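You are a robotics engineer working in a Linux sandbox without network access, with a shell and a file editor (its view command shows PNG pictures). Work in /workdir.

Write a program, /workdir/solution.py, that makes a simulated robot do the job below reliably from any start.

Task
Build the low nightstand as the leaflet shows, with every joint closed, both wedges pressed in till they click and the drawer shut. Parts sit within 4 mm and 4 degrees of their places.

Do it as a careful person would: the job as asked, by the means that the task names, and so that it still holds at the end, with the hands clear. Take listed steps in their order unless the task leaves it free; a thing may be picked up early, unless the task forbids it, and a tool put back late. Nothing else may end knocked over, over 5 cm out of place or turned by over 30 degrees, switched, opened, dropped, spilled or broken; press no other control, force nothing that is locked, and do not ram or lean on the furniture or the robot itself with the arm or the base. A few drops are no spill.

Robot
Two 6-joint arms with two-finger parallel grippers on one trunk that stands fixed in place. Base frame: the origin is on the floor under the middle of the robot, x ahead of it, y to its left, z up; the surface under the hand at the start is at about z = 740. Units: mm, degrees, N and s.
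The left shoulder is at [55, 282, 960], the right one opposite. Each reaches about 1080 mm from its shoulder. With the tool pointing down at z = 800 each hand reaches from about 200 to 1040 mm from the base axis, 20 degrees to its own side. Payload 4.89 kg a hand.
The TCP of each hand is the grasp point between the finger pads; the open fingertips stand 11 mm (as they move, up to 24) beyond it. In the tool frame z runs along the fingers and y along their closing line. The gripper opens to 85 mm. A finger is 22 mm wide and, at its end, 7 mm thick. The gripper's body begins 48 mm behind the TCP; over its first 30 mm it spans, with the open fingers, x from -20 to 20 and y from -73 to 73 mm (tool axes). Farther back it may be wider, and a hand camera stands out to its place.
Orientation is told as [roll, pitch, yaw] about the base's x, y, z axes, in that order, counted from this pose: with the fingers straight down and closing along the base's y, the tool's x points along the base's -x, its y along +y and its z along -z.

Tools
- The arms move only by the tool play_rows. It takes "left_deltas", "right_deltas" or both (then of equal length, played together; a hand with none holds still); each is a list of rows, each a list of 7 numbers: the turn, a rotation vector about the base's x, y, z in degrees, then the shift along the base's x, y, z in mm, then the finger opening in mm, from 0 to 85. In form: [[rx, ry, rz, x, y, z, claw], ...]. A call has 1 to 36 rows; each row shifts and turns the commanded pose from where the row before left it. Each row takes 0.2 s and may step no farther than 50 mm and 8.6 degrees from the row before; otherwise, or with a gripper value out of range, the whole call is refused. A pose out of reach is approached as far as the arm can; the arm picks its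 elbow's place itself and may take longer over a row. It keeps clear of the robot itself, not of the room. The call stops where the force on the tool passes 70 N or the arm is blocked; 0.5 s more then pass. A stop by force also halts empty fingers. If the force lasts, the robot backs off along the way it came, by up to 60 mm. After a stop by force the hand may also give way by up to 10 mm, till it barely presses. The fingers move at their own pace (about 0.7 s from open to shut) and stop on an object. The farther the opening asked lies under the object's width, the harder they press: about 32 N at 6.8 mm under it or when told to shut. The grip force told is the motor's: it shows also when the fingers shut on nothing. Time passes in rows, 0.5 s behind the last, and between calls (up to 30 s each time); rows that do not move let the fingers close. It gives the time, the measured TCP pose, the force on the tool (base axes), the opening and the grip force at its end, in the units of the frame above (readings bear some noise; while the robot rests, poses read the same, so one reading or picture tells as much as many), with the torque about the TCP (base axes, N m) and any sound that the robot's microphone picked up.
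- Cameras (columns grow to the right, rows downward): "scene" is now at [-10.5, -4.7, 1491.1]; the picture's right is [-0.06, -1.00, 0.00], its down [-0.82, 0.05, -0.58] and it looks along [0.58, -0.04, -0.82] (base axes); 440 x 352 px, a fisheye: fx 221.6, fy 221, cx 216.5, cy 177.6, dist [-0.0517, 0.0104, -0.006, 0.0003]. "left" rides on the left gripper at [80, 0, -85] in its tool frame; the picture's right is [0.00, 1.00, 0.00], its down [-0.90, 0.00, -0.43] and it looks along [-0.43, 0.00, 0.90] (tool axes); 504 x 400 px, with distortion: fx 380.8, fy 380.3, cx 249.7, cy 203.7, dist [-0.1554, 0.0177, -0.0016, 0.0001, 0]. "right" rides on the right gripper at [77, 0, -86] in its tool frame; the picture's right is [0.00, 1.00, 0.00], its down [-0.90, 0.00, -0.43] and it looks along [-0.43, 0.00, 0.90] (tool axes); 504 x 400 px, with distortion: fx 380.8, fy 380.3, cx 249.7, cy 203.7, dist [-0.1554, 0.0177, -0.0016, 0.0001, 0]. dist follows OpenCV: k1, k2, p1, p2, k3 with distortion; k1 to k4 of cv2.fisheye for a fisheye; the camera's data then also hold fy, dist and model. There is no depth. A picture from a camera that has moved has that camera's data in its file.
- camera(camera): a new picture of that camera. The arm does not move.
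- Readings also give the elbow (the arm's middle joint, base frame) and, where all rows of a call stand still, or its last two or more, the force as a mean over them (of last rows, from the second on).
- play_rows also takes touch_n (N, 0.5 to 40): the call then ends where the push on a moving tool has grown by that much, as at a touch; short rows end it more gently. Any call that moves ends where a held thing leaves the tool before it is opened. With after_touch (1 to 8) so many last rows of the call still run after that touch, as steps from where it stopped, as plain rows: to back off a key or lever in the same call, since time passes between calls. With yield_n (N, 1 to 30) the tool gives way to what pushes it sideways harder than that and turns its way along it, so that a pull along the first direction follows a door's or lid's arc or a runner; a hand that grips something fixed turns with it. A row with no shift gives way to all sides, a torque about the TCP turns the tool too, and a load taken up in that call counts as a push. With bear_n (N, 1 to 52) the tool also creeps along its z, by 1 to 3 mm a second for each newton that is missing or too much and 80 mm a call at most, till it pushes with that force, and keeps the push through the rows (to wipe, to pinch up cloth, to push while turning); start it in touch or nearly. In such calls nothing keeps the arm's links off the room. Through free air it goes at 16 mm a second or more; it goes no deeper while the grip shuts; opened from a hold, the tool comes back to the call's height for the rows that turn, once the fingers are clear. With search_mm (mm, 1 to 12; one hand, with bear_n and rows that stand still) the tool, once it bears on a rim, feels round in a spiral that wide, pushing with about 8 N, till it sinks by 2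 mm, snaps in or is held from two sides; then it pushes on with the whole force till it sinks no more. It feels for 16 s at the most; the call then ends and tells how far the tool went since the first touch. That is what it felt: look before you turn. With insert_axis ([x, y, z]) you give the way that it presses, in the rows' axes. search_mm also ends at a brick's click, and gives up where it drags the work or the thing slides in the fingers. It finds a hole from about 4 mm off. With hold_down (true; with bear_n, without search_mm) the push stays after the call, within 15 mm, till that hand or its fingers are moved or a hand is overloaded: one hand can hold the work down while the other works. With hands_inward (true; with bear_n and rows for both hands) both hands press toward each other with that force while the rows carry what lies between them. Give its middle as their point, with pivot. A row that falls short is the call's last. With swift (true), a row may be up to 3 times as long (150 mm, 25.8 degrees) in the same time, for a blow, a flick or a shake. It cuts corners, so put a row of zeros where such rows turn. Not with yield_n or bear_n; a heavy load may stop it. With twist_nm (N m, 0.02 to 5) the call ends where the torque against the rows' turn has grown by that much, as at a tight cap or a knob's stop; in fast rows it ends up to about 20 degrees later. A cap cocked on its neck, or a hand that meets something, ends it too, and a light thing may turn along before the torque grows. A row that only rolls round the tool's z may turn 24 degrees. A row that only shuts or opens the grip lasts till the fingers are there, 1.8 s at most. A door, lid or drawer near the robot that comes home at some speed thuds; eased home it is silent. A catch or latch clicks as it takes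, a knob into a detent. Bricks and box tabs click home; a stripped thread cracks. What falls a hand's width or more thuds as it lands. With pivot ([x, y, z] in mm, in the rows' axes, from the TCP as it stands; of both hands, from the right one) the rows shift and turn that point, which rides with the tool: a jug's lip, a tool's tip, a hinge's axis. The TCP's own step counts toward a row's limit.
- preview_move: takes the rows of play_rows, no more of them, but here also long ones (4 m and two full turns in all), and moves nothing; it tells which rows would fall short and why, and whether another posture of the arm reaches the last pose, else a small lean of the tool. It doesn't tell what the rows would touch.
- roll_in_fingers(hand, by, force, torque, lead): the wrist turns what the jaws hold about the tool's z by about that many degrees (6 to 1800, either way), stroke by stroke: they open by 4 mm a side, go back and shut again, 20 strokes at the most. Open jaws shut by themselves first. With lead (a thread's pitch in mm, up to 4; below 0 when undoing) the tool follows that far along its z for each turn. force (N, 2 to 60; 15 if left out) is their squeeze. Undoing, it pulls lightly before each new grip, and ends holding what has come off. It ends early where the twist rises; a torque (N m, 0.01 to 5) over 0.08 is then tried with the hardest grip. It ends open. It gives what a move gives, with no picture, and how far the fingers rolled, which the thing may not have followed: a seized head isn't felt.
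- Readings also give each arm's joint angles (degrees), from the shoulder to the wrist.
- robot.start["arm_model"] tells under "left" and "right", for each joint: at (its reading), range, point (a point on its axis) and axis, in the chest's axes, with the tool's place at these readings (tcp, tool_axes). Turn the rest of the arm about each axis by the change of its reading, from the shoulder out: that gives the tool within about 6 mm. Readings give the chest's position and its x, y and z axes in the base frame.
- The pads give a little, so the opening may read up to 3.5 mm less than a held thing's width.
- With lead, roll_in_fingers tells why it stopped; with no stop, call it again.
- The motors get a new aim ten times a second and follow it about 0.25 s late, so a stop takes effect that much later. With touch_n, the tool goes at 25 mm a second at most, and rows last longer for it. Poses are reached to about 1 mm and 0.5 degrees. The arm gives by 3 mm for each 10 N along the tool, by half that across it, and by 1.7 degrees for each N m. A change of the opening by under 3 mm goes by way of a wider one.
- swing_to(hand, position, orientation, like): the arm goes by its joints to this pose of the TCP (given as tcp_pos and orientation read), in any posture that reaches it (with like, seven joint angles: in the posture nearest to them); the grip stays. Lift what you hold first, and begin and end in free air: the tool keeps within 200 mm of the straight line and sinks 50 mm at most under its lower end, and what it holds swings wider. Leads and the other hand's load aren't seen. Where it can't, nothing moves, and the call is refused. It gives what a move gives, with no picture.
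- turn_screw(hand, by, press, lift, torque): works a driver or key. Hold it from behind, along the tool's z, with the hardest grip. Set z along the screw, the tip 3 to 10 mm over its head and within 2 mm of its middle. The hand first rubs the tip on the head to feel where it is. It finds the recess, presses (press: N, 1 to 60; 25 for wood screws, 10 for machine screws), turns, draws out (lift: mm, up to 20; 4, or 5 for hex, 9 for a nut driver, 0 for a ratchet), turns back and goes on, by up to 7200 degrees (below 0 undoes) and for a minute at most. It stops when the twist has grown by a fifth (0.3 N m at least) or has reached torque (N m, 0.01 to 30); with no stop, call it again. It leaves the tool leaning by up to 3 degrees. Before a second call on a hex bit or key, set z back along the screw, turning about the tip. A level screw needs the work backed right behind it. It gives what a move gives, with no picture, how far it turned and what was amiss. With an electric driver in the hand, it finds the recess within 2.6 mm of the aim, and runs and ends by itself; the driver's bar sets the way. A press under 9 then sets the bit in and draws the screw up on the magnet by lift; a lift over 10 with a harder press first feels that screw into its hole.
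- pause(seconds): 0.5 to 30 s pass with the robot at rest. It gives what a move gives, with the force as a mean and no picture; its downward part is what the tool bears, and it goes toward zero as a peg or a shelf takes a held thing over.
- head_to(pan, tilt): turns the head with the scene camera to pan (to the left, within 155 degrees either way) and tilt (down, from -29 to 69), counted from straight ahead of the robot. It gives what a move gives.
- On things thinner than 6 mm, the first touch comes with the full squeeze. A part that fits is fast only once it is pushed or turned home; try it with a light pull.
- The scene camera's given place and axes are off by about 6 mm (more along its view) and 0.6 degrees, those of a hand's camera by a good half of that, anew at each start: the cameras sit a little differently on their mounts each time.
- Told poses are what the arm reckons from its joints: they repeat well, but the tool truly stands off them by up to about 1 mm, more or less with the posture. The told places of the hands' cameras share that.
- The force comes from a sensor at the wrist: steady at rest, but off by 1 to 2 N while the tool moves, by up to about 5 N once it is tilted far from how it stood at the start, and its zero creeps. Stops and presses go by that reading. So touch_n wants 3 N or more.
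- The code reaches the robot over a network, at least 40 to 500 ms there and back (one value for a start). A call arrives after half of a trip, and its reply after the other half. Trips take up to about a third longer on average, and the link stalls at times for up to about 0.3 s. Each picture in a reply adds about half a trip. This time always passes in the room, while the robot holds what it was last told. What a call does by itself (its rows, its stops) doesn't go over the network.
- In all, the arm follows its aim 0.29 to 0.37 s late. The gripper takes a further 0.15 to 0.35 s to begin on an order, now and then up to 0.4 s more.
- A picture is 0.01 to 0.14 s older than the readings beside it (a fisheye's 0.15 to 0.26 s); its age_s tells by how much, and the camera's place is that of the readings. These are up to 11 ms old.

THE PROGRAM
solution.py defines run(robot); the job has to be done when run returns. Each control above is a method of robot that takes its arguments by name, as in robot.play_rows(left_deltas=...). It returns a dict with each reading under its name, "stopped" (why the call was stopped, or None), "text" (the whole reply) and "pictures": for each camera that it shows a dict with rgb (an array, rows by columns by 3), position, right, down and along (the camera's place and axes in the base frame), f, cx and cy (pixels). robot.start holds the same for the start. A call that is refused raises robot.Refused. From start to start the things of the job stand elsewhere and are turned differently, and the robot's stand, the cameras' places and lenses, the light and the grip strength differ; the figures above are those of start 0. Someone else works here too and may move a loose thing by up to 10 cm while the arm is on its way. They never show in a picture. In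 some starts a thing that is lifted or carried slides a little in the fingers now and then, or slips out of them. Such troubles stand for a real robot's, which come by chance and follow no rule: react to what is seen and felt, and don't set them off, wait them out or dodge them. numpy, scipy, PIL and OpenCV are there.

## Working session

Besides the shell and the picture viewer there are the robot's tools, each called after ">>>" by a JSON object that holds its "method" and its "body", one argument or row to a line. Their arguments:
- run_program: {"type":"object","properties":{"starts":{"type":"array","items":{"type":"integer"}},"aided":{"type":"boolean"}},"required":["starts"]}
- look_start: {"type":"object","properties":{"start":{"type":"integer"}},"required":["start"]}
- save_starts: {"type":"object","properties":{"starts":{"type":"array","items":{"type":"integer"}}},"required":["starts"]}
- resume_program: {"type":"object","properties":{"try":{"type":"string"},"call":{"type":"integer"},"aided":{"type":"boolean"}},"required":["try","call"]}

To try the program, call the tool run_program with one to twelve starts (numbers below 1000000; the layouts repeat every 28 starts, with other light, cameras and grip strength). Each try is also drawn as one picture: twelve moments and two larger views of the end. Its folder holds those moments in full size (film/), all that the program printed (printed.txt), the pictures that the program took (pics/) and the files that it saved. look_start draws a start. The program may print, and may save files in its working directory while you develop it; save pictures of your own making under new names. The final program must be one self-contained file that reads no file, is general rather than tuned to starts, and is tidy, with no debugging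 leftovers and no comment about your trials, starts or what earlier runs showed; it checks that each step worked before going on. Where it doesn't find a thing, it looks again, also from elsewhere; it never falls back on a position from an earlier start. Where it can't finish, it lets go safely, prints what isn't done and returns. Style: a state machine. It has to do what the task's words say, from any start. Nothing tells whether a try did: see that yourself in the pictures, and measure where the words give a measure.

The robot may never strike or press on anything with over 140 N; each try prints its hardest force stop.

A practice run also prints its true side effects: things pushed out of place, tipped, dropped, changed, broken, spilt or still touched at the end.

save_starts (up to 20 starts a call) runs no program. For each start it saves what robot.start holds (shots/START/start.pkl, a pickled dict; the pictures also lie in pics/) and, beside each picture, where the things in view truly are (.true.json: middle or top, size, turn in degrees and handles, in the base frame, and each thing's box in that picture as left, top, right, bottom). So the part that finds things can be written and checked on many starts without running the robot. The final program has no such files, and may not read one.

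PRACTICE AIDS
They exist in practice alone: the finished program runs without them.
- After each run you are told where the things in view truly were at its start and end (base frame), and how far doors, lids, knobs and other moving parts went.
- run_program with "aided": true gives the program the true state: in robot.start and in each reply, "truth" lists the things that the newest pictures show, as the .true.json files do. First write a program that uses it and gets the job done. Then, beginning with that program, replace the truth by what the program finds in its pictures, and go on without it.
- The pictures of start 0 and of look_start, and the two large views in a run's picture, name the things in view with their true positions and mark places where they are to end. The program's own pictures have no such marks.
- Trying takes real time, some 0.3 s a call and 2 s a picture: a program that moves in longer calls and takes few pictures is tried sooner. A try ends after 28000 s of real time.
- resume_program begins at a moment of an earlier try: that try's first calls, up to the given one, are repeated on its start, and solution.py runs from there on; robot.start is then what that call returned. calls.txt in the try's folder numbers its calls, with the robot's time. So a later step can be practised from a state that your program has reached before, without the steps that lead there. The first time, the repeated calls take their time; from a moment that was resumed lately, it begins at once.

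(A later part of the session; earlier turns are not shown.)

```bash
cd /workdir && grep -m1 "^217" runs/033_start2/log.txt; cat src/a_kinematics.py; cat dev/env.py; cat dev/main.py; cat dev/hook.py; cat dev/mk.sh
```

```text
217 t=581.9 {'touch_n': 8} Rx10 d=[-5.9, 54.0, -19.9] c=0 -> [752.3, -398.6, 1167.6] [17.8, -11.4, -178.2] F[0.2, -0.2, -0.9] M[0.04, 0.11, 0.02] w=8.0 g=19.5 ['right hand out of reach, approached as far as the arm can: row 5 (row 5: joint 6 at its end (1 is at the shoulder); short by 3.0 mm and 2.0 degrees)']


# ---------------------------------------------------------------------------
# The robot's body
# ---------------------------------------------------------------------------
UPPER_ARM, FOREARM, WRIST_OFFSET, WRIST_LINK, TOOL_LENGTH = 425.0, 392.2, 134.0, 100.0, 242.0
JOINT_LOW = np.array([-60.0, -40, 0, -60, 16, -173])
JOINT_HIGH = np.array([100.0, 100, 150, 265, 164, 173])
PAD_LENGTH, PAD_WIDTH = 37.5, 22.0
CAMERA_SHAPE = Shape([(66, 102, -20, 20, -118, -80), (38, 66, -10, 10, -128, -100)])


def tip_reach(opening):
    """How far the fingertips stand beyond the TCP."""
    return float(np.interp(opening, [0, 15, 34, 50, 60, 70, 85], [24.3, 24.1, 22.8, 20.6, 18.6, 16, 11]))


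@functools.lru_cache(None)
def hand_shape(opening, slack=0.0):
    """The fingers and the gripper's body in the tool frame, grown by the slack."""
    w, tip, s = opening / 2, tip_reach(opening), slack
    finger = [(-11 - s, 11 + s, w - s, w + 7 + s, tip - 38, tip + s),
              (-11 - s, 11 + s, w + 7, w + 14 + s, tip - 38, tip - 6 + s),
              (-15 - s, 15 + s, w + 2 - s, w + 22 + s, tip - 50, tip - 29 + s),
              (-20 - s, 20 + s, w + 2 - s, w + 31.5 + s, tip - 66, tip - 43 + s)]
    body = [(-20 - s, 20 + s, -60 - 0.35 * w - s, 60 + 0.35 * w + s, -95, tip - 66 + s),
            (-38, 38, -38, 38, -135, -95), (-58, -35, -20, 20, -118, -76)]
    return Shape(finger + mirrored(finger) + body)


class Arm:
    """Kinematics of one arm with its elbow up; joint angles come six to a row."""

    def __init__(self, side):
        self.mirror = np.array([1.0, 1.0 if side == "right" else -1.0, 1.0])
        self.shoulder = np.array([60.0, -420.0, 960.0])

    def _mirrored(self, poses):
        signs = np.append(self.mirror, 1)
        return poses * signs[:, None] * signs

    def _chain(self, joints):
        q = np.radians(joints).T[..., None]
        out, side = np.cos(q[0]) * X + np.sin(q[0]) * Y, np.cos(q[0]) * Y - np.sin(q[0]) * X
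        elbow = self.shoulder + UPPER_ARM * (np.sin(q[1]) * out + np.cos(q[1]) * Z)
        wrist = elbow + FOREARM * (np.sin(q[1] + q[2]) * out + np.cos(q[1] + q[2]) * Z)
        pitch = q[1] + q[2] - q[3]
        link = np.cos(pitch) * out - np.sin(pitch) * Z
        z = np.cos(q[4]) * side - np.sin(q[4]) * (np.sin(pitch) * out + np.cos(pitch) * Z)
        x = -np.cos(q[5]) * link - np.sin(q[5]) * np.cross(z, link)
        return side, elbow, wrist, link, wrist + WRIST_OFFSET * side + WRIST_LINK * link, x, z

    def tools(self, joints):
        centre, x, z = self._chain(joints)[-3:]
        poses = np.tile(np.eye(4), (len(joints), 1, 1))
        poses[:, :3] = np.stack([x, np.cross(z, x), z, centre + TOOL_LENGTH * z], -1)
        return self._mirrored(poses)

    def joints(self, tools):
        """Joint angles for the tool poses, and their slack: degrees within the limits, or half the spare reach."""
        tools = self._mirrored(tools)
        x, z = tools[:, :3, 0], tools[:, :3, 2]
        centre = tools[:, :3, 3] - TOOL_LENGTH * z - self.shoulder
        radius = np.maximum(norm(centre[:, :2], axis=1), WRIST_OFFSET + 1)
        swing = np.arctan2(centre[:, 1], centre[:, 0]) - np.arcsin(WRIST_OFFSET / radius)
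        out = np.outer(np.cos(swing), X) + np.outer(np.sin(swing), Y)
        bend = np.arccos(np.clip((z * np.cross(Z, out)).sum(1), -1, 1))
        pitch = np.arctan2(-(z * out).sum(1), -z[:, 2])
        link = np.cos(pitch)[:, None] * out - np.outer(np.sin(pitch), Z)
        wrist = centre - WRIST_LINK * link
        far, high = (wrist * out).sum(1), wrist[:, 2]
        cosine = (far ** 2 + high ** 2 - UPPER_ARM ** 2 - FOREARM ** 2) / (2 * UPPER_ARM * FOREARM)
        elbow = np.arccos(np.clip(cosine, -1, 1))
        lift = np.arctan2(far, high) - np.arctan2(FOREARM * np.sin(elbow), UPPER_ARM + FOREARM * np.cos(elbow))
        roll = np.arctan2(-(x * np.cross(z, link)).sum(1), -(x * link).sum(1))
        joints = np.degrees(np.column_stack([swing, lift, elbow, lift + elbow - pitch, bend, roll]))
        joints[:, 3] = wrap(joints[:, 3] - 100) + 100
        spare_reach = UPPER_ARM + FOREARM - 5 - np.hypot(far, high)
        return joints, np.minimum(np.minimum(joints - JOINT_LOW, JOINT_HIGH - joints).min(1), spare_reach / 2)

    def wrists(self, joints):
        """The two ends of the wrist: the tip of the forearm, and the root of the hand."""
        _, elbow, wrist, _, centre, _, _ = self._chain(joints)
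        return np.stack([wrist + 0.1 * (wrist - elbow), centre], 1) * self.mirror

    def links(self, joints):
        """The upper arm and forearm, and the wrist, as two sets of solids."""
        side, elbow, wrist, link, centre, _, z = self._chain(joints)
        inner = wrist + WRIST_OFFSET * side
        long = [(self.shoulder + 138 * side, elbow + 138 * side, 56), (elbow + 10 * side, elbow + 150 * side, 60),
                (elbow + 4 * side, wrist + 0.1 * (wrist - elbow) + 4 * side, 60)]
        short = [(wrist - 12 * side, inner - 6 * side, 43), (inner - 10 * link, centre + 2 * link, 43),
                 (centre - 20 * z, centre + 110 * z, 42)]
        return [Solids.rods(np.stack([rod[0] for rod in rods], 1) * self.mirror,
                            np.stack([rod[1] for rod in rods], 1) * self.mirror, [rod[2] for rod in rods])
                for rods in (long, short)]
import sys, os, pickle, glob, json, time
os.environ['OMP_NUM_THREADS'] = '1'
for _f in sorted(glob.glob('/workdir/src/*.py')):
    exec(compile(open(_f).read(), _f, 'exec'))
np.set_printoptions(suppress=True, linewidth=200, precision=2)
def draw(v, things, all_things=None, sc=2, span=2):
    im = cv2.resize(np.ascontiguousarray(v.rgb[:, :, ::-1]), None, fx=sc, fy=sc, interpolation=cv2.INTER_CUBIC)
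    for t in things:
        m = EdgeMatch(v, t, all_things or things, span)
        for p, o, w in zip(m.pixels, m.offsets, m.weights):
            c = (255, 0, 0) if w < .2 else (0, 255, 0) if abs(o) < .7 else (0, 0, 255)
            cv2.circle(im, tuple(np.round(((p + .5) * sc - .5) * 16).astype(int)), 14, c, -1, cv2.LINE_AA, 4)
    return np.ascontiguousarray(im[::-1, ::-1]) if not v.fisheye else im
def mosaic(ims, n, path):
    ims = list(ims)
    while len(ims) % n: ims.append(np.zeros_like(ims[0]))
    cv2.imwrite(path, np.vstack([np.hstack(ims[i:i+n]) for i in range(0, len(ims), n)]))
def load_survey(d):
    start, out = pickle.load(open(f'{d}/survey.pkl', 'rb'))
    class R: pass
    R.start = start
    b = Bench(R); views = []; truth = {}
    for side, reading, r in out:
        h = getattr(b, side)
        for k in b.hands: k.read(reading)
        v = View(r['pictures'][side], h); v.screens = h.screens(h.pose) + h.other.screens(); views.append(v)
        for t in r.get('truth', []): truth[(t['name'], tuple(t['centre']))] = t
    return b, views, list(truth.values())
def load_view(b, path):
    """a picture of a run as a View of the bench's hand"""
    pic = json.load(open(path.replace('.png', '.json'))); pic['rgb'] = cv2.imread(path)[:, :, ::-1].copy()
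    h = b.left if 'left' in os.path.basename(path) else b.right
    v = View(pic, h); v.screens = h.screens(v.told @ inv(h.mount)); return v
_cwd = os.getcwd(); os.chdir('/tmp'); exec(open('/workdir/dev/hook.py').read()); os.chdir(_cwd)
def log(*a): print(*a)
def rel(a, b):
    d = inv(a) @ b
    return np.r_[d[:3, 3], turn_vector(d[:3, :3])].round(2)
def state(run, n, tag=''):
    return load_state(None, sorted(glob.glob(f'/workdir/runs/{run}*/state_{n:04d}_{tag}*.pkl'), key=os.path.getmtime)[-1])
def pic(run, n):
    d = sorted(glob.glob(f'/workdir/runs/{run}*'))[-1]
    calls = [int(l.split()[0]) for l in open(d + '/log.txt') if ' camera{' in l]
    files = sorted([f for f in glob.glob(d + '/pics/*.png') if not os.path.basename(f).startswith('000')], key=lambda f: int(os.path.basename(f).split('_')[0]))
    return files[len(files) - len(calls) + calls.index(n)]
import os
os.makedirs('ov', exist_ok=True)
def draw(v, things, all_things, sc=2, span=2):
    im = cv2.resize(np.ascontiguousarray(v.rgb[:, :, ::-1]), None, fx=sc, fy=sc, interpolation=cv2.INTER_CUBIC)
    for t in things:
        m = EdgeMatch(v, t, all_things, span)
        for p, o, w in zip(m.pixels, m.offsets, m.weights):
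            c = (255, 0, 0) if w < .2 else (0, 255, 0) if abs(o) < .7 else (0, 0, 255)
            cv2.circle(im, tuple(np.round(((p + .5) * sc - .5) * 16).astype(int)), 16, c, -1, cv2.LINE_AA, 4)
    return np.ascontiguousarray(im[::-1, ::-1])
def rel(a, b):
    d = inv(a) @ b
    return np.r_[d[:3, 3], turn_vector(d[:3, :3])].round(1)
def truth_of(thing):
    ts = [t for t in (ROBOT.truth or []) if thing.name.split()[-1] in t['name']]
    if not ts: return ''
    t = min(ts, key=lambda t: norm(np.array(t['centre']) - thing.middle))
    return f"mine-true {(thing.middle - t['centre']).round(1).tolist()} tilt {t['tilt']}"
_refit = refit
def refit(views, thing, spread, things, guesses=(), enough=1.0):
    before, pivot = thing.pose, pivot_of(thing)
    out = _refit(views, thing, spread, things, guesses, enough)
    log('   FIT', thing.name, len(views), 'n=%d share=%.2f' % out, 'moved', rel(pivot, thing.pose @ inv(before) @ pivot), truth_of(thing))
    cv2.imwrite(f'ov/{ROBOT.n:04d}_{thing.name.split()[-1]}.jpg', np.hstack([draw(v, [thing], things) for v in views[-2:]]))
    return out
_confirm_all = confirm_all
def confirm_all(views, spreads):
    before = {t: (t.pose, pivot_of(t)) for t in spreads}; things = views[0].hand.bench.things
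    try: _confirm_all(views, spreads)
    finally:
        for t, (p, v) in before.items():
            log('   ALL', t.name, len(views), 'n=%d share=%.2f' % support(views, [t], things), 'moved', rel(v, t.pose @ inv(p) @ v), truth_of(t))
        log('   view errors', [v.own_error.round(1).tolist()[:3] for v in views])
        cv2.imwrite(f'ov/{ROBOT.n:04d}_all.jpg', np.hstack([draw(v, list(spreads), things) for v in views]))
_look_into = look_into
def look_into(q, *a):
    d = q.doubt(); t0 = time.process_time(); views = _look_into(q, *a); log('   doubt %.2f -> %.2f with %d views, %.1fs' % (d, q.doubt(), len(views), time.process_time() - t0)); return views
_glide = Hand.glide
def glide(self, *a, **k):
    _glide(self, *a, **k)
    f = sys._getframe(1)
    if f.f_code.co_name == 'align': log('      align', f.f_locals['self'].error(self.load, f.f_locals['by']).round(2).tolist())
Hand.glide = glide
_advance = Builder.advance
def advance(self):
    if self.state.name != 'PLAN':
        g = self.grasps
        if self.state.name not in ('PICK_UP', 'HAND_OVER'): self.grasps = None
        tr = self.troubles
        if self.state.name != 'RECOVER': self.troubles = [(s, Trouble(str(t))) for s, t in tr]
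        if self.state.name not in ('PICK_UP', 'HAND_OVER', 'RECOVER'): save_state(ROBOT, self, self.state.name)
        self.grasps = g; self.troubles = tr
    s = self.state; t0 = time.process_time(); miss = list(self.missing)
    if s.name not in ('CHOOSE', 'PLAN', 'RECOVER'): log('##', ROBOT.n, s.name, self.joint and self.joint.name, 't=%.0f' % ROBOT.t)
    _advance(self)
    if self.state.name == 'RECOVER': log('!! TROUBLE', ROBOT.n, s.name, self.troubles[-1][1])
    if s.name == 'FIND' and miss and self.state.name != 'RECOVER': t = miss[0]; log('   FOUND', t.name, t.middle.round(), truth_of(t), '%.1fs' % (time.process_time() - t0))
    if s.name == 'SURVEY': log([h.mount_error for h in self.bench.hands], [(t.name, t.middle.round().tolist()) for t in self.bench.things])
    if s.name == 'CHECK' and self.joint.part: log('   CHECKED', self.joint.name, self.state.name, self.joint.error(self.joint.part).round(1).tolist(), rel(self.joint.seat, self.joint.part.local))
    if s.name == 'TOW': log('   TOWED', pose_text(self.bench.base.pose))
    if s.name == 'PLAN' and self.state.name == 'SLIDE': log('   STEP SLIDE', self.step.part.name, self.step.by.round(), self.step.tool[:3, 2], '%.1fs' % (time.process_time() - t0))
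    if s.name == 'PLAN' and self.state.name != 'RECOVER' and self.step is not None and hasattr(self.step, 'hold'):
        g = self.grasps; i = self.step.hold[1]
        log('   STEP', self.state.name, 'hand', self.step.hold[0], 'w', g.widths[i], 'cover %.2f' % g.covers[i], g.poses[i][:3, 3].round(), g.poses[i][:3, 2], 'station', None if self.step.station is None else place(self.step.station, self.part.shape.centroid).round(), self.step.taken, '%.1fs' % (time.process_time() - t0))
Builder.advance = advance
def run(robot):
    global ROBOT
    ROBOT = Proxy(robot)
    if RESUME:
        builder = load_state(ROBOT, RESUME)
        if 'left_tcp_pos' in robot.start:
            for h in builder.bench.hands: h.read(robot.start)
        patch(builder)
    else: builder = Builder(ROBOT)
    try:
        while builder.state is not State.END and not until(builder): builder.advance()
        after(builder)
    except Exception:
        log(traceback.format_exc()[-700:]); print('CRASH')
    print('calls', ROBOT.n, 't', ROBOT.t, 'made', sum(j.closed for j in builder.joints))
RESUME = None
def patch(builder): upgrade(builder)
def until(builder): return False
def after(builder): pass

# ---- development aids (never part of the final program) ----
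import pickle, time, sys, traceback
np.set_printoptions(suppress=True, linewidth=220, precision=2)
LOG = open('log.txt', 'w', buffering=1)
def log(*a): print(*a, file=LOG)
class Proxy:
    def __init__(s, robot, n=0):
        s._r, s.n, s.start, s.Refused, s.truth, s.t = robot, n, robot.start, robot.Refused, None, 0
    def __getattr__(s, name):
        f = getattr(s._r, name)
        def call(**k):
            t0 = time.time()
            s.n += 1
            try: r = f(**k)
            except s.Refused as e:
                log(s.n, name, 'REFUSED', e); raise
            if r.get('truth'): s.truth = r['truth']
            o = {a: (np.round(b, 2).tolist() if not isinstance(b, (str, bool)) else b) for a, b in k.items() if not a.endswith('_deltas')}
            msg = ''
            for h in ('left', 'right'):
                if h + '_deltas' in k:
                    d = np.array(k[h + '_deltas'])
                    msg += f" {h[0].upper()}x{len(d)} d={d[:, 3:6].sum(0).round(1).tolist()} c={d[-1, 6]:.0f} -> {r[h + '_tcp_pos']} {r[h + '_orientation']} F{r[h + '_wrist_force']} M{r[h + '_moment']} w={r[h + '_width']} g={r[h + '_grip_force']}"
            extra = [l for l in r['text'].split('\n') if l and not l.startswith(('time', 'left_', 'right_', 'chest', 'head ', 'left joints', 'right joints'))] if name != 'camera' else ''
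            s.t = r.get('time', s.t)
            log(f"{s.n} t={s.t} {name if name != 'play_rows' else ''}{o or ''}{msg}", extra or '')
            return r
        return call
class _P(pickle.Pickler):
    def persistent_id(s, o):
        if isinstance(o, Proxy): return 'ROBOT'
        if isinstance(o, (type, Shape)) or type(o).__name__ in ('Kind', 'function'):
            for k, v in globals().items():
                if v is o: return k
class _U(pickle.Unpickler):
    def persistent_load(s, k): return s.robot if k == 'ROBOT' else globals()[k]
def save_state(robot, obj, tag):
    with open(f'state_{robot.n:04d}_{tag}.pkl', 'wb') as f: _P(f).dump(obj)
def load_state(robot, path):
    u = _U(open(path, 'rb')); u.robot = robot
    if robot is not None: robot.n = int(path.split('state_')[1][:4])
    b = u.load(); b.state = State[path.split('state_')[1][5:-4]]
    return b
def pose_text(T):
    return f"{T[:3, 3].round(1).tolist()} rot {turn_vector(T[:3, :3]).round(2).tolist()}"
def upgrade(builder):
    """bring the pickled state up to date with the source"""
    b = builder.bench; old = {j.name: j for j in builder.joints}; new = leaflet(b)
    for j in new:
        if j.name in old:
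            o = old[j.name]; j.part = o.part; j.closed = getattr(o, 'closed', bool(o.part))
            for k in ('presses', 'clicks_before'):
                if hasattr(o, k): setattr(j, k, getattr(o, k))
            if builder.joint is o: builder.joint = j
    builder.joints = new; builder.troubles = []; builder.states = 0
    for o, k, v in [(builder, 'missing', {}), (builder, 'path', None), (b, 'attempt', None), (b, 'failed', []), (b, 'clicks', 0)] + [(t, 'rested', None) for t in b.things]:
        if not hasattr(o, k): setattr(o, k, v)
#!/bin/bash
# mk.sh [run-prefix call] [extra python]: dev build, optionally resuming from the last state at that call
cd /workdir; : > /tmp/extra.py
if [ -n "$1" ] && [ "$1" != - ]; then f=$(ls -tr /workdir/runs/$1*/state_$(printf %04d $2)_${4:-}*.pkl | tail -1); echo "RESUME = '$f'" >> /tmp/extra.py; echo $f; fi
[ -n "$3" ] && echo "$3" >> /tmp/extra.py
python dev/build.py dev/hook.py dev/main.py /tmp/extra.py && python -m py_compile solution.py
```

```bash
cd /workdir && cat src/h_planning.py src/z_machine.py
```

```text
# ---------------------------------------------------------------------------
# Planning how a part gets into the grasp that its joint needs
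# ---------------------------------------------------------------------------
REGRASP_COST = 3.0
Regrasp = collections.namedtuple("Regrasp", "hold station taken")   # taken: the other hand's grasp in a hand-over
Slide = collections.namedtuple("Slide", "part hand tool by")
HAND_BALLS = np.array([(0, 18, 8, 14), (0, -18, 8, 14), (0, 26, -22, 18), (0, -26, -22, 18), (0, 40, -62, 30),
                       (0, -40, -62, 30), (0, 0, -100, 42), (0, 0, -170, 45), (84, 0, -99, 30)], float)


def best_of(costs):
    """The (hand, grasp) indices of the least cost."""
    return tuple(map(int, np.unravel_index(costs.argmin(), costs.shape)))


class Transfer:
    """The ways to hold one part, as arrays of costs with a row for each hand and a column for each grasp."""

    def __init__(self, bench, part):
        self.bench, self.part, self.held = bench, part, isinstance(part.carrier, Hand)
        self.grasps = grasps_of(part.shape).with_held(part) if self.held else grasps_of(part.shape)
        self.obstacles = bench.solids([part])
        self.any = np.zeros((2, len(self.grasps.poses)))

    def along(self, poses, among):
        """The costs of holding the part at all the poses, for the holds whose cost so far is finite."""
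        return np.array([self.grasps.costs(hand.arm, np.isfinite(row), poses, self.obstacles)
                         + hand.misgivings(poses[-1] @ self.grasps.poses)
                         for hand, row in zip(self.bench.hands, among)])

    def lifting(self, pose, among):
        return self.along([pose, moved(pose, LIFT * Z)], among)

    def rolling(self, pose):
        """The costs of holds in which the wrist has to roll the long way round to bring the part to a pose."""
        rolls = [[hand.arm.joints(end @ self.grasps.poses)[0][:, 5] for hand in self.bench.hands] for end in (self.part.pose, pose)]
        return (np.abs(np.subtract(*rolls)) > 190) * (0.3 + norm(self.grasps.twists, axis=1))

    def later(self, stations):
        """Where the part, put at these stations, will be when it is taken again."""
        return stations

    lifting_later = lifting

    def present(self):
        """The holds that are to be had without a regrasp."""
        if not self.held:
            return self.lifting(self.part.pose, self.any) + self.grasps.flaws
        holds = self.any + np.inf
        holds[self.bench.hands.index(self.part.carrier), -1] = self.grasps.flaws[-1]
        return holds

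    def _clear(self, poses, least, obstacles=None):
        return Solids.of(self.part.shape, poses).clearance(obstacles or self.obstacles, least + 1) >= least

    def resting_places(self):
        """Poses in which the part could be put down, on the table or on the base."""
        shape, random, count = self.part.shape, np.random.default_rng(1), 14000
        spots = np.column_stack([random.uniform(TABLE.low[0] + 45, 980, count),
                                 random.uniform(TABLE.low[1] + 80, TABLE.high[1] - 80, count), np.full(count, TABLE_Z)])
        spots[:1000] = place(self.bench.base.pose, random.uniform(-1, 1, (1000, 3)) * (70, 90, 0) + BASE.high[2] * Z)
        rests = np.array([shape.lying(rotation, np.zeros(3)) for rotation, steadiness in shape.rests if steadiness > 14])
        poses = np.tile(np.eye(4), (count, 1, 1))
        poses[:, :3, :3], poses[:, :3, 3] = turn(np.outer(random.uniform(0, 360, count), Z)), spots
        poses = poses @ rests[random.integers(len(rests), size=count)]
        return poses[(spots[:, 0] > TABLE.low[0] + 40) & self._clear(shift(z=14) @ poses, 12)]

    def meeting_places(self):
        """Poses over the table in which the part could pass from hand to hand."""
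        random, count = np.random.default_rng(2), 2500
        rotations = (turn(np.outer(random.uniform(0, 90, count), Z)) @ turn(np.outer(random.choice([0, 0, 30, 45], count), Y))
                     @ Rotation.create_group("O").as_matrix()[random.integers(24, size=count)])
        poses = np.tile(np.eye(4), (count, 1, 1))
        poses[:, :3, :3] = rotations
        poses[:, :3, 3] = (random.uniform((TABLE.low[0] + 90, -200, TABLE_Z + 130), (900, 150, TABLE_Z + 320), (count, 3))
                           - rotations @ self.part.shape.centroid)
        return poses[self._clear(poses, 30)]

    def _bounds(self, stations, holds, resting):
        """For each station and hand, about the least that one of the holds costs there."""
        bounds, random = np.full((len(stations), 2), np.inf), np.random.default_rng(3)
        for side, hand in enumerate(self.bench.hands):
            chosen = np.flatnonzero(np.isfinite(holds[side]))
            chosen = chosen[np.argsort(holds[side, chosen] + random.uniform(0, 2.5, len(chosen)))[:160]]
            for rows in np.array_split(np.arange(len(stations)), len(stations) // 600 + 1) if len(chosen) else ():
                joints, costs = self.grasps.reach_costs(hand.arm, chosen, stations[rows])
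                if resting:
                    reached = np.isfinite(costs)
                    wrists = hand.arm.wrists(joints[reached])
                    low = (wrists[..., 2] < TABLE_Z + np.array([63, 46])) & (wrists[..., 0] > TABLE.low[0] - 50)
                    costs[reached] += np.where(low.any(1), np.inf, 0)
                    costs[self._lowest(stations[rows], chosen) < 2] = np.inf
                bounds[rows, side] = (costs + holds[side, chosen]).min(1)
        return bounds

    def _lowest(self, stations, chosen):
        """How far the hand stays above the surface on which the part rests."""
        ups, which = np.unique(stations[:, 2, :3].round(4), axis=0, return_inverse=True)
        lowest = np.zeros((len(ups), len(chosen)))
        for column, grasp in enumerate(chosen):
            hand = np.vstack([hand_shape(round(self.grasps.widths[grasp] + FINGER_GAP)).corners, CAMERA_SHAPE.corners])
            lowest[:, column] = (place(self.grasps.poses[grasp], hand) @ ups.T).min(0)
        return (lowest - (self.part.shape.corners @ ups.T).min(0)[:, None])[which.ravel()]

    def _by_setting_down(self, station, holds, wanted):
        before = holds + self.lifting(station, holds)
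        if np.isfinite(before).any():
            yield best_of(before), before.min() + self.lifting_later(station, wanted)

    def _by_handing_over(self, station, holds, wanted):
        grasps, before = self.grasps, holds + self.along([station], holds)
        after = self.along([station], wanted + before.min(1)[::-1, None])
        for side, giver in enumerate(self.bench.hands):
            given, taken = np.flatnonzero(np.isfinite(before[side])), np.flatnonzero(np.isfinite(after[1 - side]))
            if not len(given) or not len(taken):
                continue
            balls = [(grasps.poses[rows, :3, :3] @ HAND_BALLS[:, :3].T + grasps.poses[rows, :3, 3:]).astype(np.float32)
                     for rows in (given, taken)]
            overlap = np.array([(HAND_BALLS[:, 3] + HAND_BALLS[:, 3:] - norm(ball[:, :, None] - balls[1][:, :, None],
                                                                         axis=1)).max((1, 2)) for ball in balls[0]])
            pairs = before[side, given, None] + (after + wanted)[1 - side, taken] + 0.2 * np.maximum(overlap + 8, 0)
            joints = giver.other.arm.joints(station @ grasps.poses[taken])[0]
            for grasp in given[np.argsort(pairs.min(1))[:2]]:
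                body = giver.solids(giver.arm.joints((station @ grasps.poses[grasp])[None])[0][0],
                                    grasps.widths[grasp] + FINGER_GAP)
                gaps = Space(giver.other.arm, body, grasps.widths[taken].max() + FINGER_GAP).clearance(joints, 25)
                costs = self.any + np.inf
                costs[1 - side, taken] = (before[side, grasp] + after[1 - side, taken]
                                          + np.where(gaps < 6, np.inf, (25 - gaps) ** 2 / 300))
                yield (side, int(grasp)), costs

    def regrasps(self, holds, wanted, widely=False, kinds=(True, False)):
        """The costs of the wanted holds that one regrasp leads to, and for each that regrasp.
        Either the best is sought, or widely for many."""
        reached, moves, wanted = self.any + np.inf, {}, wanted + self.grasps.flaws
        if self.held:
            wanted[:, -1] = np.inf
        for resting in kinds:
            stations = self.resting_places if resting else self.meeting_places
            detours = REGRASP_COST + norm(stations[:, :3, :3] @ self.part.shape.middle + stations[:, :3, 3]
                                          - self.part.middle, axis=1) / 800
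            before, after = self._bounds(stations, holds, resting), self._bounds(self.later(stations), wanted, resting)
            bounds = detours + (before.min(1) + after.min(1) if resting else (before + after[:, ::-1]).min(1))
            order = np.argsort(bounds + np.random.default_rng(4).uniform(0, 6 if widely else 0.8, len(bounds)))
            found = 0
            for at in order[np.isfinite(bounds[order])][:150]:
                way = self._by_setting_down if resting else self._by_handing_over
                for hold, costs in way(stations[at], holds, wanted):
                    costs = costs + detours[at] + self.grasps.flaws
                    for key in map(tuple, np.argwhere(costs < reached).tolist()):
                        moves[key] = Regrasp(hold, stations[at], None if resting else key[1])
                    reached, found = np.minimum(reached, costs), found + np.isfinite(costs).any()
                if found >= (30 if widely else 12):
                    break
        return reached, moves

    def first_step(self, wanted):
        """The hold to begin with and the regrasp to follow it, with no station if none is needed.
        None if two regrasps do not lead to a wanted hold."""
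        holds = self.present()
        if not np.isfinite(holds).any() or not np.isfinite(wanted).any():
            return None
        step, cost = Regrasp(best_of(holds + wanted), None, None), (holds + wanted).min()
        if cost > holds.min() + (wanted + self.grasps.flaws).min() + REGRASP_COST + 1:
            once, moves = self.regrasps(holds, wanted)
            if (once + wanted).min() < cost:
                step, cost = moves[best_of(once + wanted)], (once + wanted).min()
        if not np.isfinite(cost):
            some = np.random.default_rng(5).random(self.any.shape) < 700 / self.any.shape[1]
            once, moves = self.regrasps(holds, np.where(some, 0, np.inf), True)
            twice, later = self.regrasps(once, wanted)
            step = moves[later[best_of(twice + wanted)].hold] if later else None
        return step

    def slide_cost(self, by):
        """The cost of lifting the part after it is slid; if that cannot be done, the nearer the better."""
        lifting = (self.lifting(moved(self.part.pose, by), self.any) + self.grasps.flaws).min()
        return min(lifting + norm(by) / 300, 30 + by[0] / 50 if by[0] < 0 else np.inf)


# ---------------------------------------------------------------------------
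# Planning work with the shut fingertips
# ---------------------------------------------------------------------------
def fingertips_on(bench, part, spot, inward, by):
    """The best (hand, tool pose) with the shut fingertips just short of a spot of the part, from which they can
    push inward and go by the shift; None if there is none."""
    across = unit(np.cross(inward, [0.6, 0.8, 0.1]))
    pointings = [(0, inward)] + [(lean, turn(inward * azimuth) @ turn(across * lean) @ inward)
                                 for lean in (12, 24, 36, 46) for azimuth in range(0, 360, 30)]
    leans = np.repeat([lean for lean, _ in pointings], 12)
    tools = np.array([tool_along(spot - (8 + lean / 5) * inward, pointing, across) @ spin(Z, roll) @ shift(z=-tip_reach(0))
                      for lean, pointing in pointings for roll in range(0, 360, 30)])
    stages = [(tools, ()), (tools @ shift(z=-BACK_OFF), ())]
    stages += [(shift(*(share * by + 8 * inward)) @ tools, [part]) for share in np.linspace(0, 1, int(norm(by) / 35) + 2)]
    costs = np.array([leans / 10 + hand.misgivings(tools) + np.zeros(len(tools)) for hand in bench.hands])
    for (row, hand), (poses, without) in itertools.product(zip(costs, bench.hands), stages):
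        live = np.flatnonzero(np.isfinite(row))
        if len(live):
            gaps = Space(hand.arm, bench.solids(without), 0).tool_clearance(poses[live], 12)
            slack = hand.arm.joints(poses[live])[1]
            row[live] += np.where((gaps < 3) | (slack < 3), np.inf, ((12 - gaps) / 6 + (25 - slack).clip(0) / 8) / len(stages))
    side, best = best_of(costs)
    return (bench.hands[side], tools[best]) if np.isfinite(costs).any() else None


def top_spot(part, near):
    """A spot where fingertips from above meet the part's top, near a given point."""
    steps, levels = np.arange(-30, 31, 3.0), np.unique(part.corners[:, 2].round()) - 1
    columns = np.stack(np.meshgrid(*(near[:2, None] + steps), levels, indexing="ij"), -1)
    filled = part.shape.distance(place(inv(part.pose), columns.reshape(-1, 3))).reshape(columns.shape[:3]) < 0
    tops = (columns[..., 2] * filled).max(2).astype(np.float32)
    highest = (tops >= cv2.dilate(tops, np.ones((9, 9)))) & (tops > 0)
    merits = cv2.GaussianBlur(highest.astype(np.float32), (0, 0), 2) - np.hypot(steps, steps[:, None]) / 100
    i, j = best_of(np.where(highest, -merits, np.inf))
    return np.array([*columns[i, j, 0, :2], tops[i, j] + 1])


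def best_slide(bench, part, cost_of):
    """The way to slide a part over the table, by the shift of the least cost; None if there is none."""
    obstacles, centroid, choices = bench.solids([part]), place(part.pose, part.shape.centroid), []
    for angle, length in itertools.product(range(0, 360, 15), (30, 50, 75, 105, 150, 210)):
        by = turn(Z * angle) @ (length * X)
        poses = np.array([moved(part.pose, share * by + 15 * Z) for share in np.linspace(0, 1, 6)])
        gaps = Solids.of(part.shape, poses).clearance(obstacles, 12)
        if gaps.min() > gaps[0] - 1 and (np.abs(centroid + by - TABLE.middle) < (TABLE.high - TABLE.low) / 2 - 65)[:2].all():
            choices.append((cost_of(by), by))
    for cost, by in sorted(choices, key=lambda choice: choice[0])[:12]:
        found = np.isfinite(cost) and fingertips_on(bench, part, top_spot(part, centroid), -Z, by)
        if found:
            return Slide(part, *found, by)
    return None


def cost_with_base_slid(transfer, joint, by):
    """The cost of a joint once the bare base has been slid by so much."""
    base, before = transfer.bench.base, transfer.bench.base.pose
    base.pose = moved(before, by)
    cost = joint.costs(Transfer(transfer.bench, transfer.part), transfer.any).min()
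    base.pose = before
    return cost + norm(by) / 100


# ---------------------------------------------------------------------------
# Planning how the base is towed to where the arms reach all of the nightstand
# ---------------------------------------------------------------------------
POST_SITE = shift(TABLE.low[0] + 192, -305, TABLE_Z) @ spin(Z, -24)   # for the second post
SITE = shift(TABLE.low[0] + 128, -315, TABLE_Z) @ spin(Z, -87)        # for all that follows
RAIL = [(x, y, 0) for x in (0, 110) for y in (-116, 116)]             # points of the base that must stay on the table
TOWING_GIVE = 4.0      # degrees by which the post's joint and the hand give before the base turns
FRICTION_ARM = 165.0   # the torque that turns the base on the table, over the force that slides it (mm)


def off_site(post, site):
    """How far the base with this post is from a site, as a share of what the work there allows."""
    distance, angle = gap(post.pose, site @ post.local)
    return max(distance / 8, gap(post.carrier.pose, site)[1] / 3.5)


def towing_torques(poses, post):
    """For each step between poses of the base its length, and the torque on the post over the sliding force (mm)."""
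    steps = np.diff([(*pose[:2, 3], np.radians(heading(pose)) * FRICTION_ARM) for pose in poses], axis=0)
    levers, lengths = (poses[1:, :3, :3] + poses[:-1, :3, :3]) @ post.local[:3, 3] / 2, norm(steps, axis=1) + 0.1
    return lengths, (FRICTION_ARM * steps[:, 2] - levers[:, 0] * steps[:, 1] + levers[:, 1] * steps[:, 0]) / lengths


def towing_path(bench, post, start, site):
    """Poses of the base on a short and free way to a site, with little torque on the post."""
    ends = np.array([(*pose[:2, 3], heading(pose)) for pose in (start, site)])
    fixed = Solids.joined([Solids.of(thing.shape, thing.pose) for thing in bench.things if thing.shape in (RACK, WEDGE_BLOCK)])

    def poses_of(inner):
        return np.array([shift(x, y, TABLE_Z) @ spin(Z, angle) for x, y, angle in [ends[0], *inner.reshape(-1, 3), ends[1]]])

    def misfits(inner):
        poses = poses_of(inner)
        lengths, torques = towing_torques(poses, post)
        gaps = Solids.of(BASE, poses).clearance(fixed, 22)
        overhangs = [TABLE.low[0] + 15 - place(pose, RAIL)[:, 0].min() for pose in poses]
        return np.concatenate([torques * np.sqrt(lengths) / 1500, lengths / 30, (22 - gaps) / 4, np.clip(overhangs, 0, None) / 3])

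    return list(poses_of(least_squares(misfits, np.linspace(*ends, 10)[1:-1].ravel(), max_nfev=40).x))


def rides(poses, shape):
    """Which of the poses have the shape resting on the base rather than on the table."""
    return (poses[..., 2, :3] @ shape.corners.T).min(-1) + poses[..., 2, 3] > TABLE_Z + BASE.high[2] / 2


def is_in_the_way(part, path):
    """Whether the base would push the part along the path."""
    gaps = Solids.of(BASE, np.array(path)).clearance(Solids.of(part.shape, part.pose), 9)
    return not rides(part.pose, part.shape) and gaps.min() < 8


class Clearing(Transfer):
    """The ways to put a part aside, or on the base, so that this can be towed along a path."""

    def __init__(self, bench, part, path):
        super().__init__(bench, part)
        self.ride = path[-1] @ inv(path[0])
        self.swept = Solids.joined([Solids.of(BASE, pose) for pose in path])
        stations = self.resting_places[norm(self.resting_places[:, :2, 3] - part.pose[:2, 3], axis=1) < 450]
        riding = rides(stations, part.shape)
        free = riding | self._clear(stations, 20, self.swept)
        around = bench.solids([thing for thing in bench.things if thing is part or bench.base in (thing, thing.carrier)])
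        for pose in path:
            free[riding] &= self._clear(pose @ inv(path[0]) @ stations[riding], 15, around)
        self.resting_places = stations[free]
        bench.base.pose = path[-1]
        self.afterwards = Transfer(bench, part)
        bench.base.pose = path[0]

    def later(self, stations):
        return np.where(rides(stations, self.part.shape)[..., None, None], self.ride @ stations, stations)

    def lifting_later(self, pose, among):
        return self.afterwards.lifting(self.later(pose), among)

    def slide_cost(self, by):
        pose = moved(self.part.pose, by)
        if not self._clear(pose[None], 18, self.swept)[0]:
            return np.inf
        return min((self.afterwards.lifting(pose, self.any) + self.grasps.flaws).min(), 5) / 3 + norm(by) / 100

    def aside(self, joint):
        """The hold and the station, if possible one from which the part can go straight to its joint."""
        base, before, holds = self.bench.base, self.bench.base.pose, self.present()
        base.pose = self.ride @ before
        wanted = joint.costs(self.afterwards, self.any).min(0)
        base.pose = before
        for goal in (wanted, self.any):
            once, moves = self.regrasps(holds, goal, kinds=[True])
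            if moves:
                return moves[best_of(once + goal)]
        return None


def towing_hold(bench, post, path):
    """The hand and the grasp on the post for towing the base, and the leg of the path for which they serve well."""
    grasps, base, table = grasps_of(POST), bench.base, Solids.of(TABLE, np.eye(4))
    low = np.where(grasps.poses[:, 2, 3] < 140, grasps.poses[:, 2, 3] / 100, np.inf)
    own = np.array([low + 4 * (1 - grasps.covers) + hand.misgivings(post.pose @ grasps.poses) for hand in bench.hands])
    worst, choices = np.where(np.isfinite(own), 0, np.inf), []
    for count, (pose, before) in enumerate(zip(path, [path[1], *path]), 1):
        base.pose = pose
        for row, hand in zip(worst, bench.hands):
            row[:] = np.maximum(row, grasps.costs(hand.arm, np.isfinite(row), [post.pose], bench.solids([post])))
            row[np.isinf(grasps.costs(hand.arm, np.isfinite(row), [post.pose, before @ post.local], table))] = np.inf
        if count > 1 and np.isfinite(worst).any():
            choices.append(((worst + own).min() - 0.5 * count - 2 * (count == len(path)), count, *best_of(worst + own)))
    base.pose = path[0]
    if not choices:
        raise Trouble("there is no hold by which to tow the base")
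    _, count, side, grasp = min(choices)
    return bench.hands[side], grasps.poses[grasp], grasps.widths[grasp], path[:count]


# ---------------------------------------------------------------------------
# The state machine
# ---------------------------------------------------------------------------
State = enum.Enum("State", "SURVEY CHOOSE PLAN SLIDE PICK_UP SET_DOWN HAND_OVER JOIN CHECK PRESS TOW RECOVER FIND LEAVE END")
MOST_TROUBLES, MOST_STATES = 14, 120   # for one joint


class Builder:
    """Each state has a method of its name, which does its work and gives the next state."""

    def __init__(self, robot):
        self.bench = Bench(robot)
        self.joints = leaflet(self.bench)
        self.state, self.troubles, self.states = State.SURVEY, [], 0
        self.joint = self.part = self.path = self.step = self.grasps = None
        self.missing = {}   # things to be looked for, and how far from where they were

    def advance(self):
        self.states += 1
        if len(self.troubles) > MOST_TROUBLES or self.states > MOST_STATES:
            self.state = State.LEAVE
        try:
            self.state = getattr(self, self.state.name.lower())()
        except Trouble as trouble:
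            print(f"{self.state.name}: {trouble}")
            self.troubles.append((self.state, trouble))
            self.state = State.RECOVER

    def survey(self):
        survey(self.bench)
        return State.CHOOSE

    def choose(self):
        """Settles what is next: a joint, or the towing of the base, or a part that is in the way of that."""
        bench, open_joints = self.bench, [joint for joint in self.joints if not joint.closed]
        if not open_joints:
            return State.LEAVE
        self.joint, self.path, bench.attempt = open_joints[0], None, None
        if self.joint.part:
            return State.CHECK
        held = [hand.load for hand in bench.hands if hand.load]
        post, sites = self.joints[0].part, [POST_SITE] * (not self.joints[1].closed) + [SITE]
        if post and off_site(post, sites[0]) > (2 if self.joints[2].closed and len(self.troubles) < 4 else 1):
            legs = [towing_path(bench, post, start, site) for start, site in zip([bench.base.pose, *sites], sites)]
            ways = {part: legs[0] if part.shape is POST else sum(legs, []) for part in bench.loose()}
            self.path, parts = legs[0], held or [part for part in ways if is_in_the_way(part, ways[part])]
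            if not parts:
                return State.TOW
            self.part = min(parts, key=lambda part: part.middle[0])
            self.path = ways[self.part]
        elif held:
            self.part, self.path = held[0], None if held[0].shape is self.joint.shape else [bench.base.pose]
        elif self.part not in bench.loose(self.joint.shape):
            self.part = min(bench.loose(self.joint.shape), key=lambda part: abs(part.middle[1]))
        self.joint = next(joint for joint in open_joints if joint.shape is self.part.shape)
        return State.PLAN

    def plan(self):
        """Settles the next thing to do with the part."""
        bench, part, joint = self.bench, self.part, self.joint
        transfer = Clearing(bench, part, self.path) if self.path else Transfer(bench, part)
        self.grasps, self.step = transfer.grasps, None
        if not transfer.held:
            if self.path and part.shape is not POST:
                self.step = best_slide(bench, part, transfer.slide_cost)
            elif joint is self.joints[0] and joint.costs(transfer, transfer.any).min() > 4:
                self.step = best_slide(bench, bench.base, functools.partial(cost_with_base_slid, transfer, joint))
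            if not self.step and not np.isfinite(transfer.present()).any():
                self.step = best_slide(bench, part, Transfer(bench, part).slide_cost)
            if self.step:
                return State.SLIDE
        costs = None if self.path else joint.costs(transfer, transfer.any)
        self.step = transfer.aside(joint) if self.path else transfer.first_step(costs.min(0))
        if self.step is None:
            raise Trouble(f"there is no way to get the {part.name} to its place")
        if not transfer.held:
            return State.PICK_UP
        if self.step.station is None:
            part.local = part.local @ inv(joint.turns[costs[:, self.step.hold[0], -1].argmin()])
            return State.JOIN
        return State.SET_DOWN if self.step.taken is None else State.HAND_OVER

    def slide(self):
        slide(*self.step)
        return State.CHOOSE

    def pick_up(self):
        side, grasp = self.step.hold
        pick_up(self.bench.hands[side], self.part, self.grasps.poses[grasp], self.grasps.widths[grasp])
        return State.PLAN

    def set_down(self):
        set_down(self.part.carrier, self.step.station)
        return State.CHOOSE

    def hand_over(self):
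        grasp = self.step.taken
        hand_over(self.part.carrier, self.step.station, self.grasps.poses[grasp], self.grasps.widths[grasp])
        return State.PLAN

    def join(self):
        self.joint.make(self.part.carrier)
        return State.CHECK

    def check(self):
        joint = self.joint
        joint.inspect()
        if joint.in_line(joint.part, 4):
            if joint.is_home():
                joint.closed, self.troubles, self.states, self.bench.failed = True, [], 0, []
                return State.CHOOSE
            if joint.presses < 3:
                return State.PRESS
        self.reopen(joint.part)
        raise Trouble(f"the {joint.name} does not sit as it should")

    def reopen(self, part):
        """Takes a part for loose again."""
        for joint in self.joints:
            if joint.part is part:
                joint.part, joint.closed = None, False
        part.pass_to(None)

    def press(self):
        self.joint.press()
        return State.CHECK

    def tow(self):
        tow(self.bench, self.joints[0].part, self.path)
        return State.CHOOSE

    def recover(self):
        """Gets the hands clear, and notes what has to be looked for or done in another way."""
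        bench, (state, trouble) = self.bench, self.troubles[-1]
        if isinstance(trouble, Slipped):
            if state is State.JOIN and self.joint.in_line(trouble.thing, 8):
                trouble.thing.pass_to(bench.base)
                self.joint.receive(trouble.thing)
            else:
                self.missing[trouble.thing] = 200
        elif isinstance(trouble, Lost) and state is not State.FIND:
            thing = trouble.thing
            if thing is self.joint.part and any(getattr(earlier, "thing", None) is thing and then is State.CHECK
                                                for then, earlier in self.troubles[:-1]):
                self.reopen(thing)
            self.missing[bench.base if thing.carrier is bench.base else thing] = 120
        elif state is State.PLAN:
            self.missing = {bench.base: 120, self.part: 120}
        elif state in (State.PICK_UP, State.SLIDE, State.HAND_OVER) and not isinstance(trouble, NoWay):
            self.missing[self.part] = 120
        if bench.attempt and not isinstance(trouble, Slipped):
            bench.failed.append(bench.attempt)
        for hand in bench.hands:
            hand.retreat()
        return State.SURVEY if state is State.SURVEY else State.FIND

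    def find(self):
        if not self.missing:
            return State.CHOOSE
        thing, reach = next(iter(self.missing.items()))
        if isinstance(thing.carrier, Hand):
            del self.missing[thing]
            find_in_hand(thing.carrier)
            return State.FIND
        before = thing.pose
        find_again(self.bench, thing, reach)
        if thing.strayed(before) > 15:
            self.bench.failed = []
        del self.missing[thing]
        return State.FIND

    def leave(self):
        """Lets go of what is still held, takes the hands away and tells what is not done."""
        for hand in self.bench.hands:
            for action in (lay_aside, lower_and_let_go, Hand.park):
                try:
                    action(hand)
                except Trouble as trouble:
                    print(f"LEAVE: {trouble}")
        undone = [joint.name for joint in self.joints if not joint.closed]
        print("Not done: " + ", ".join(undone) if undone else "The nightstand is built.")
        return State.END


def run(robot):
    builder = Builder(robot)
    while builder.state is not State.END:
        builder.advance()
```

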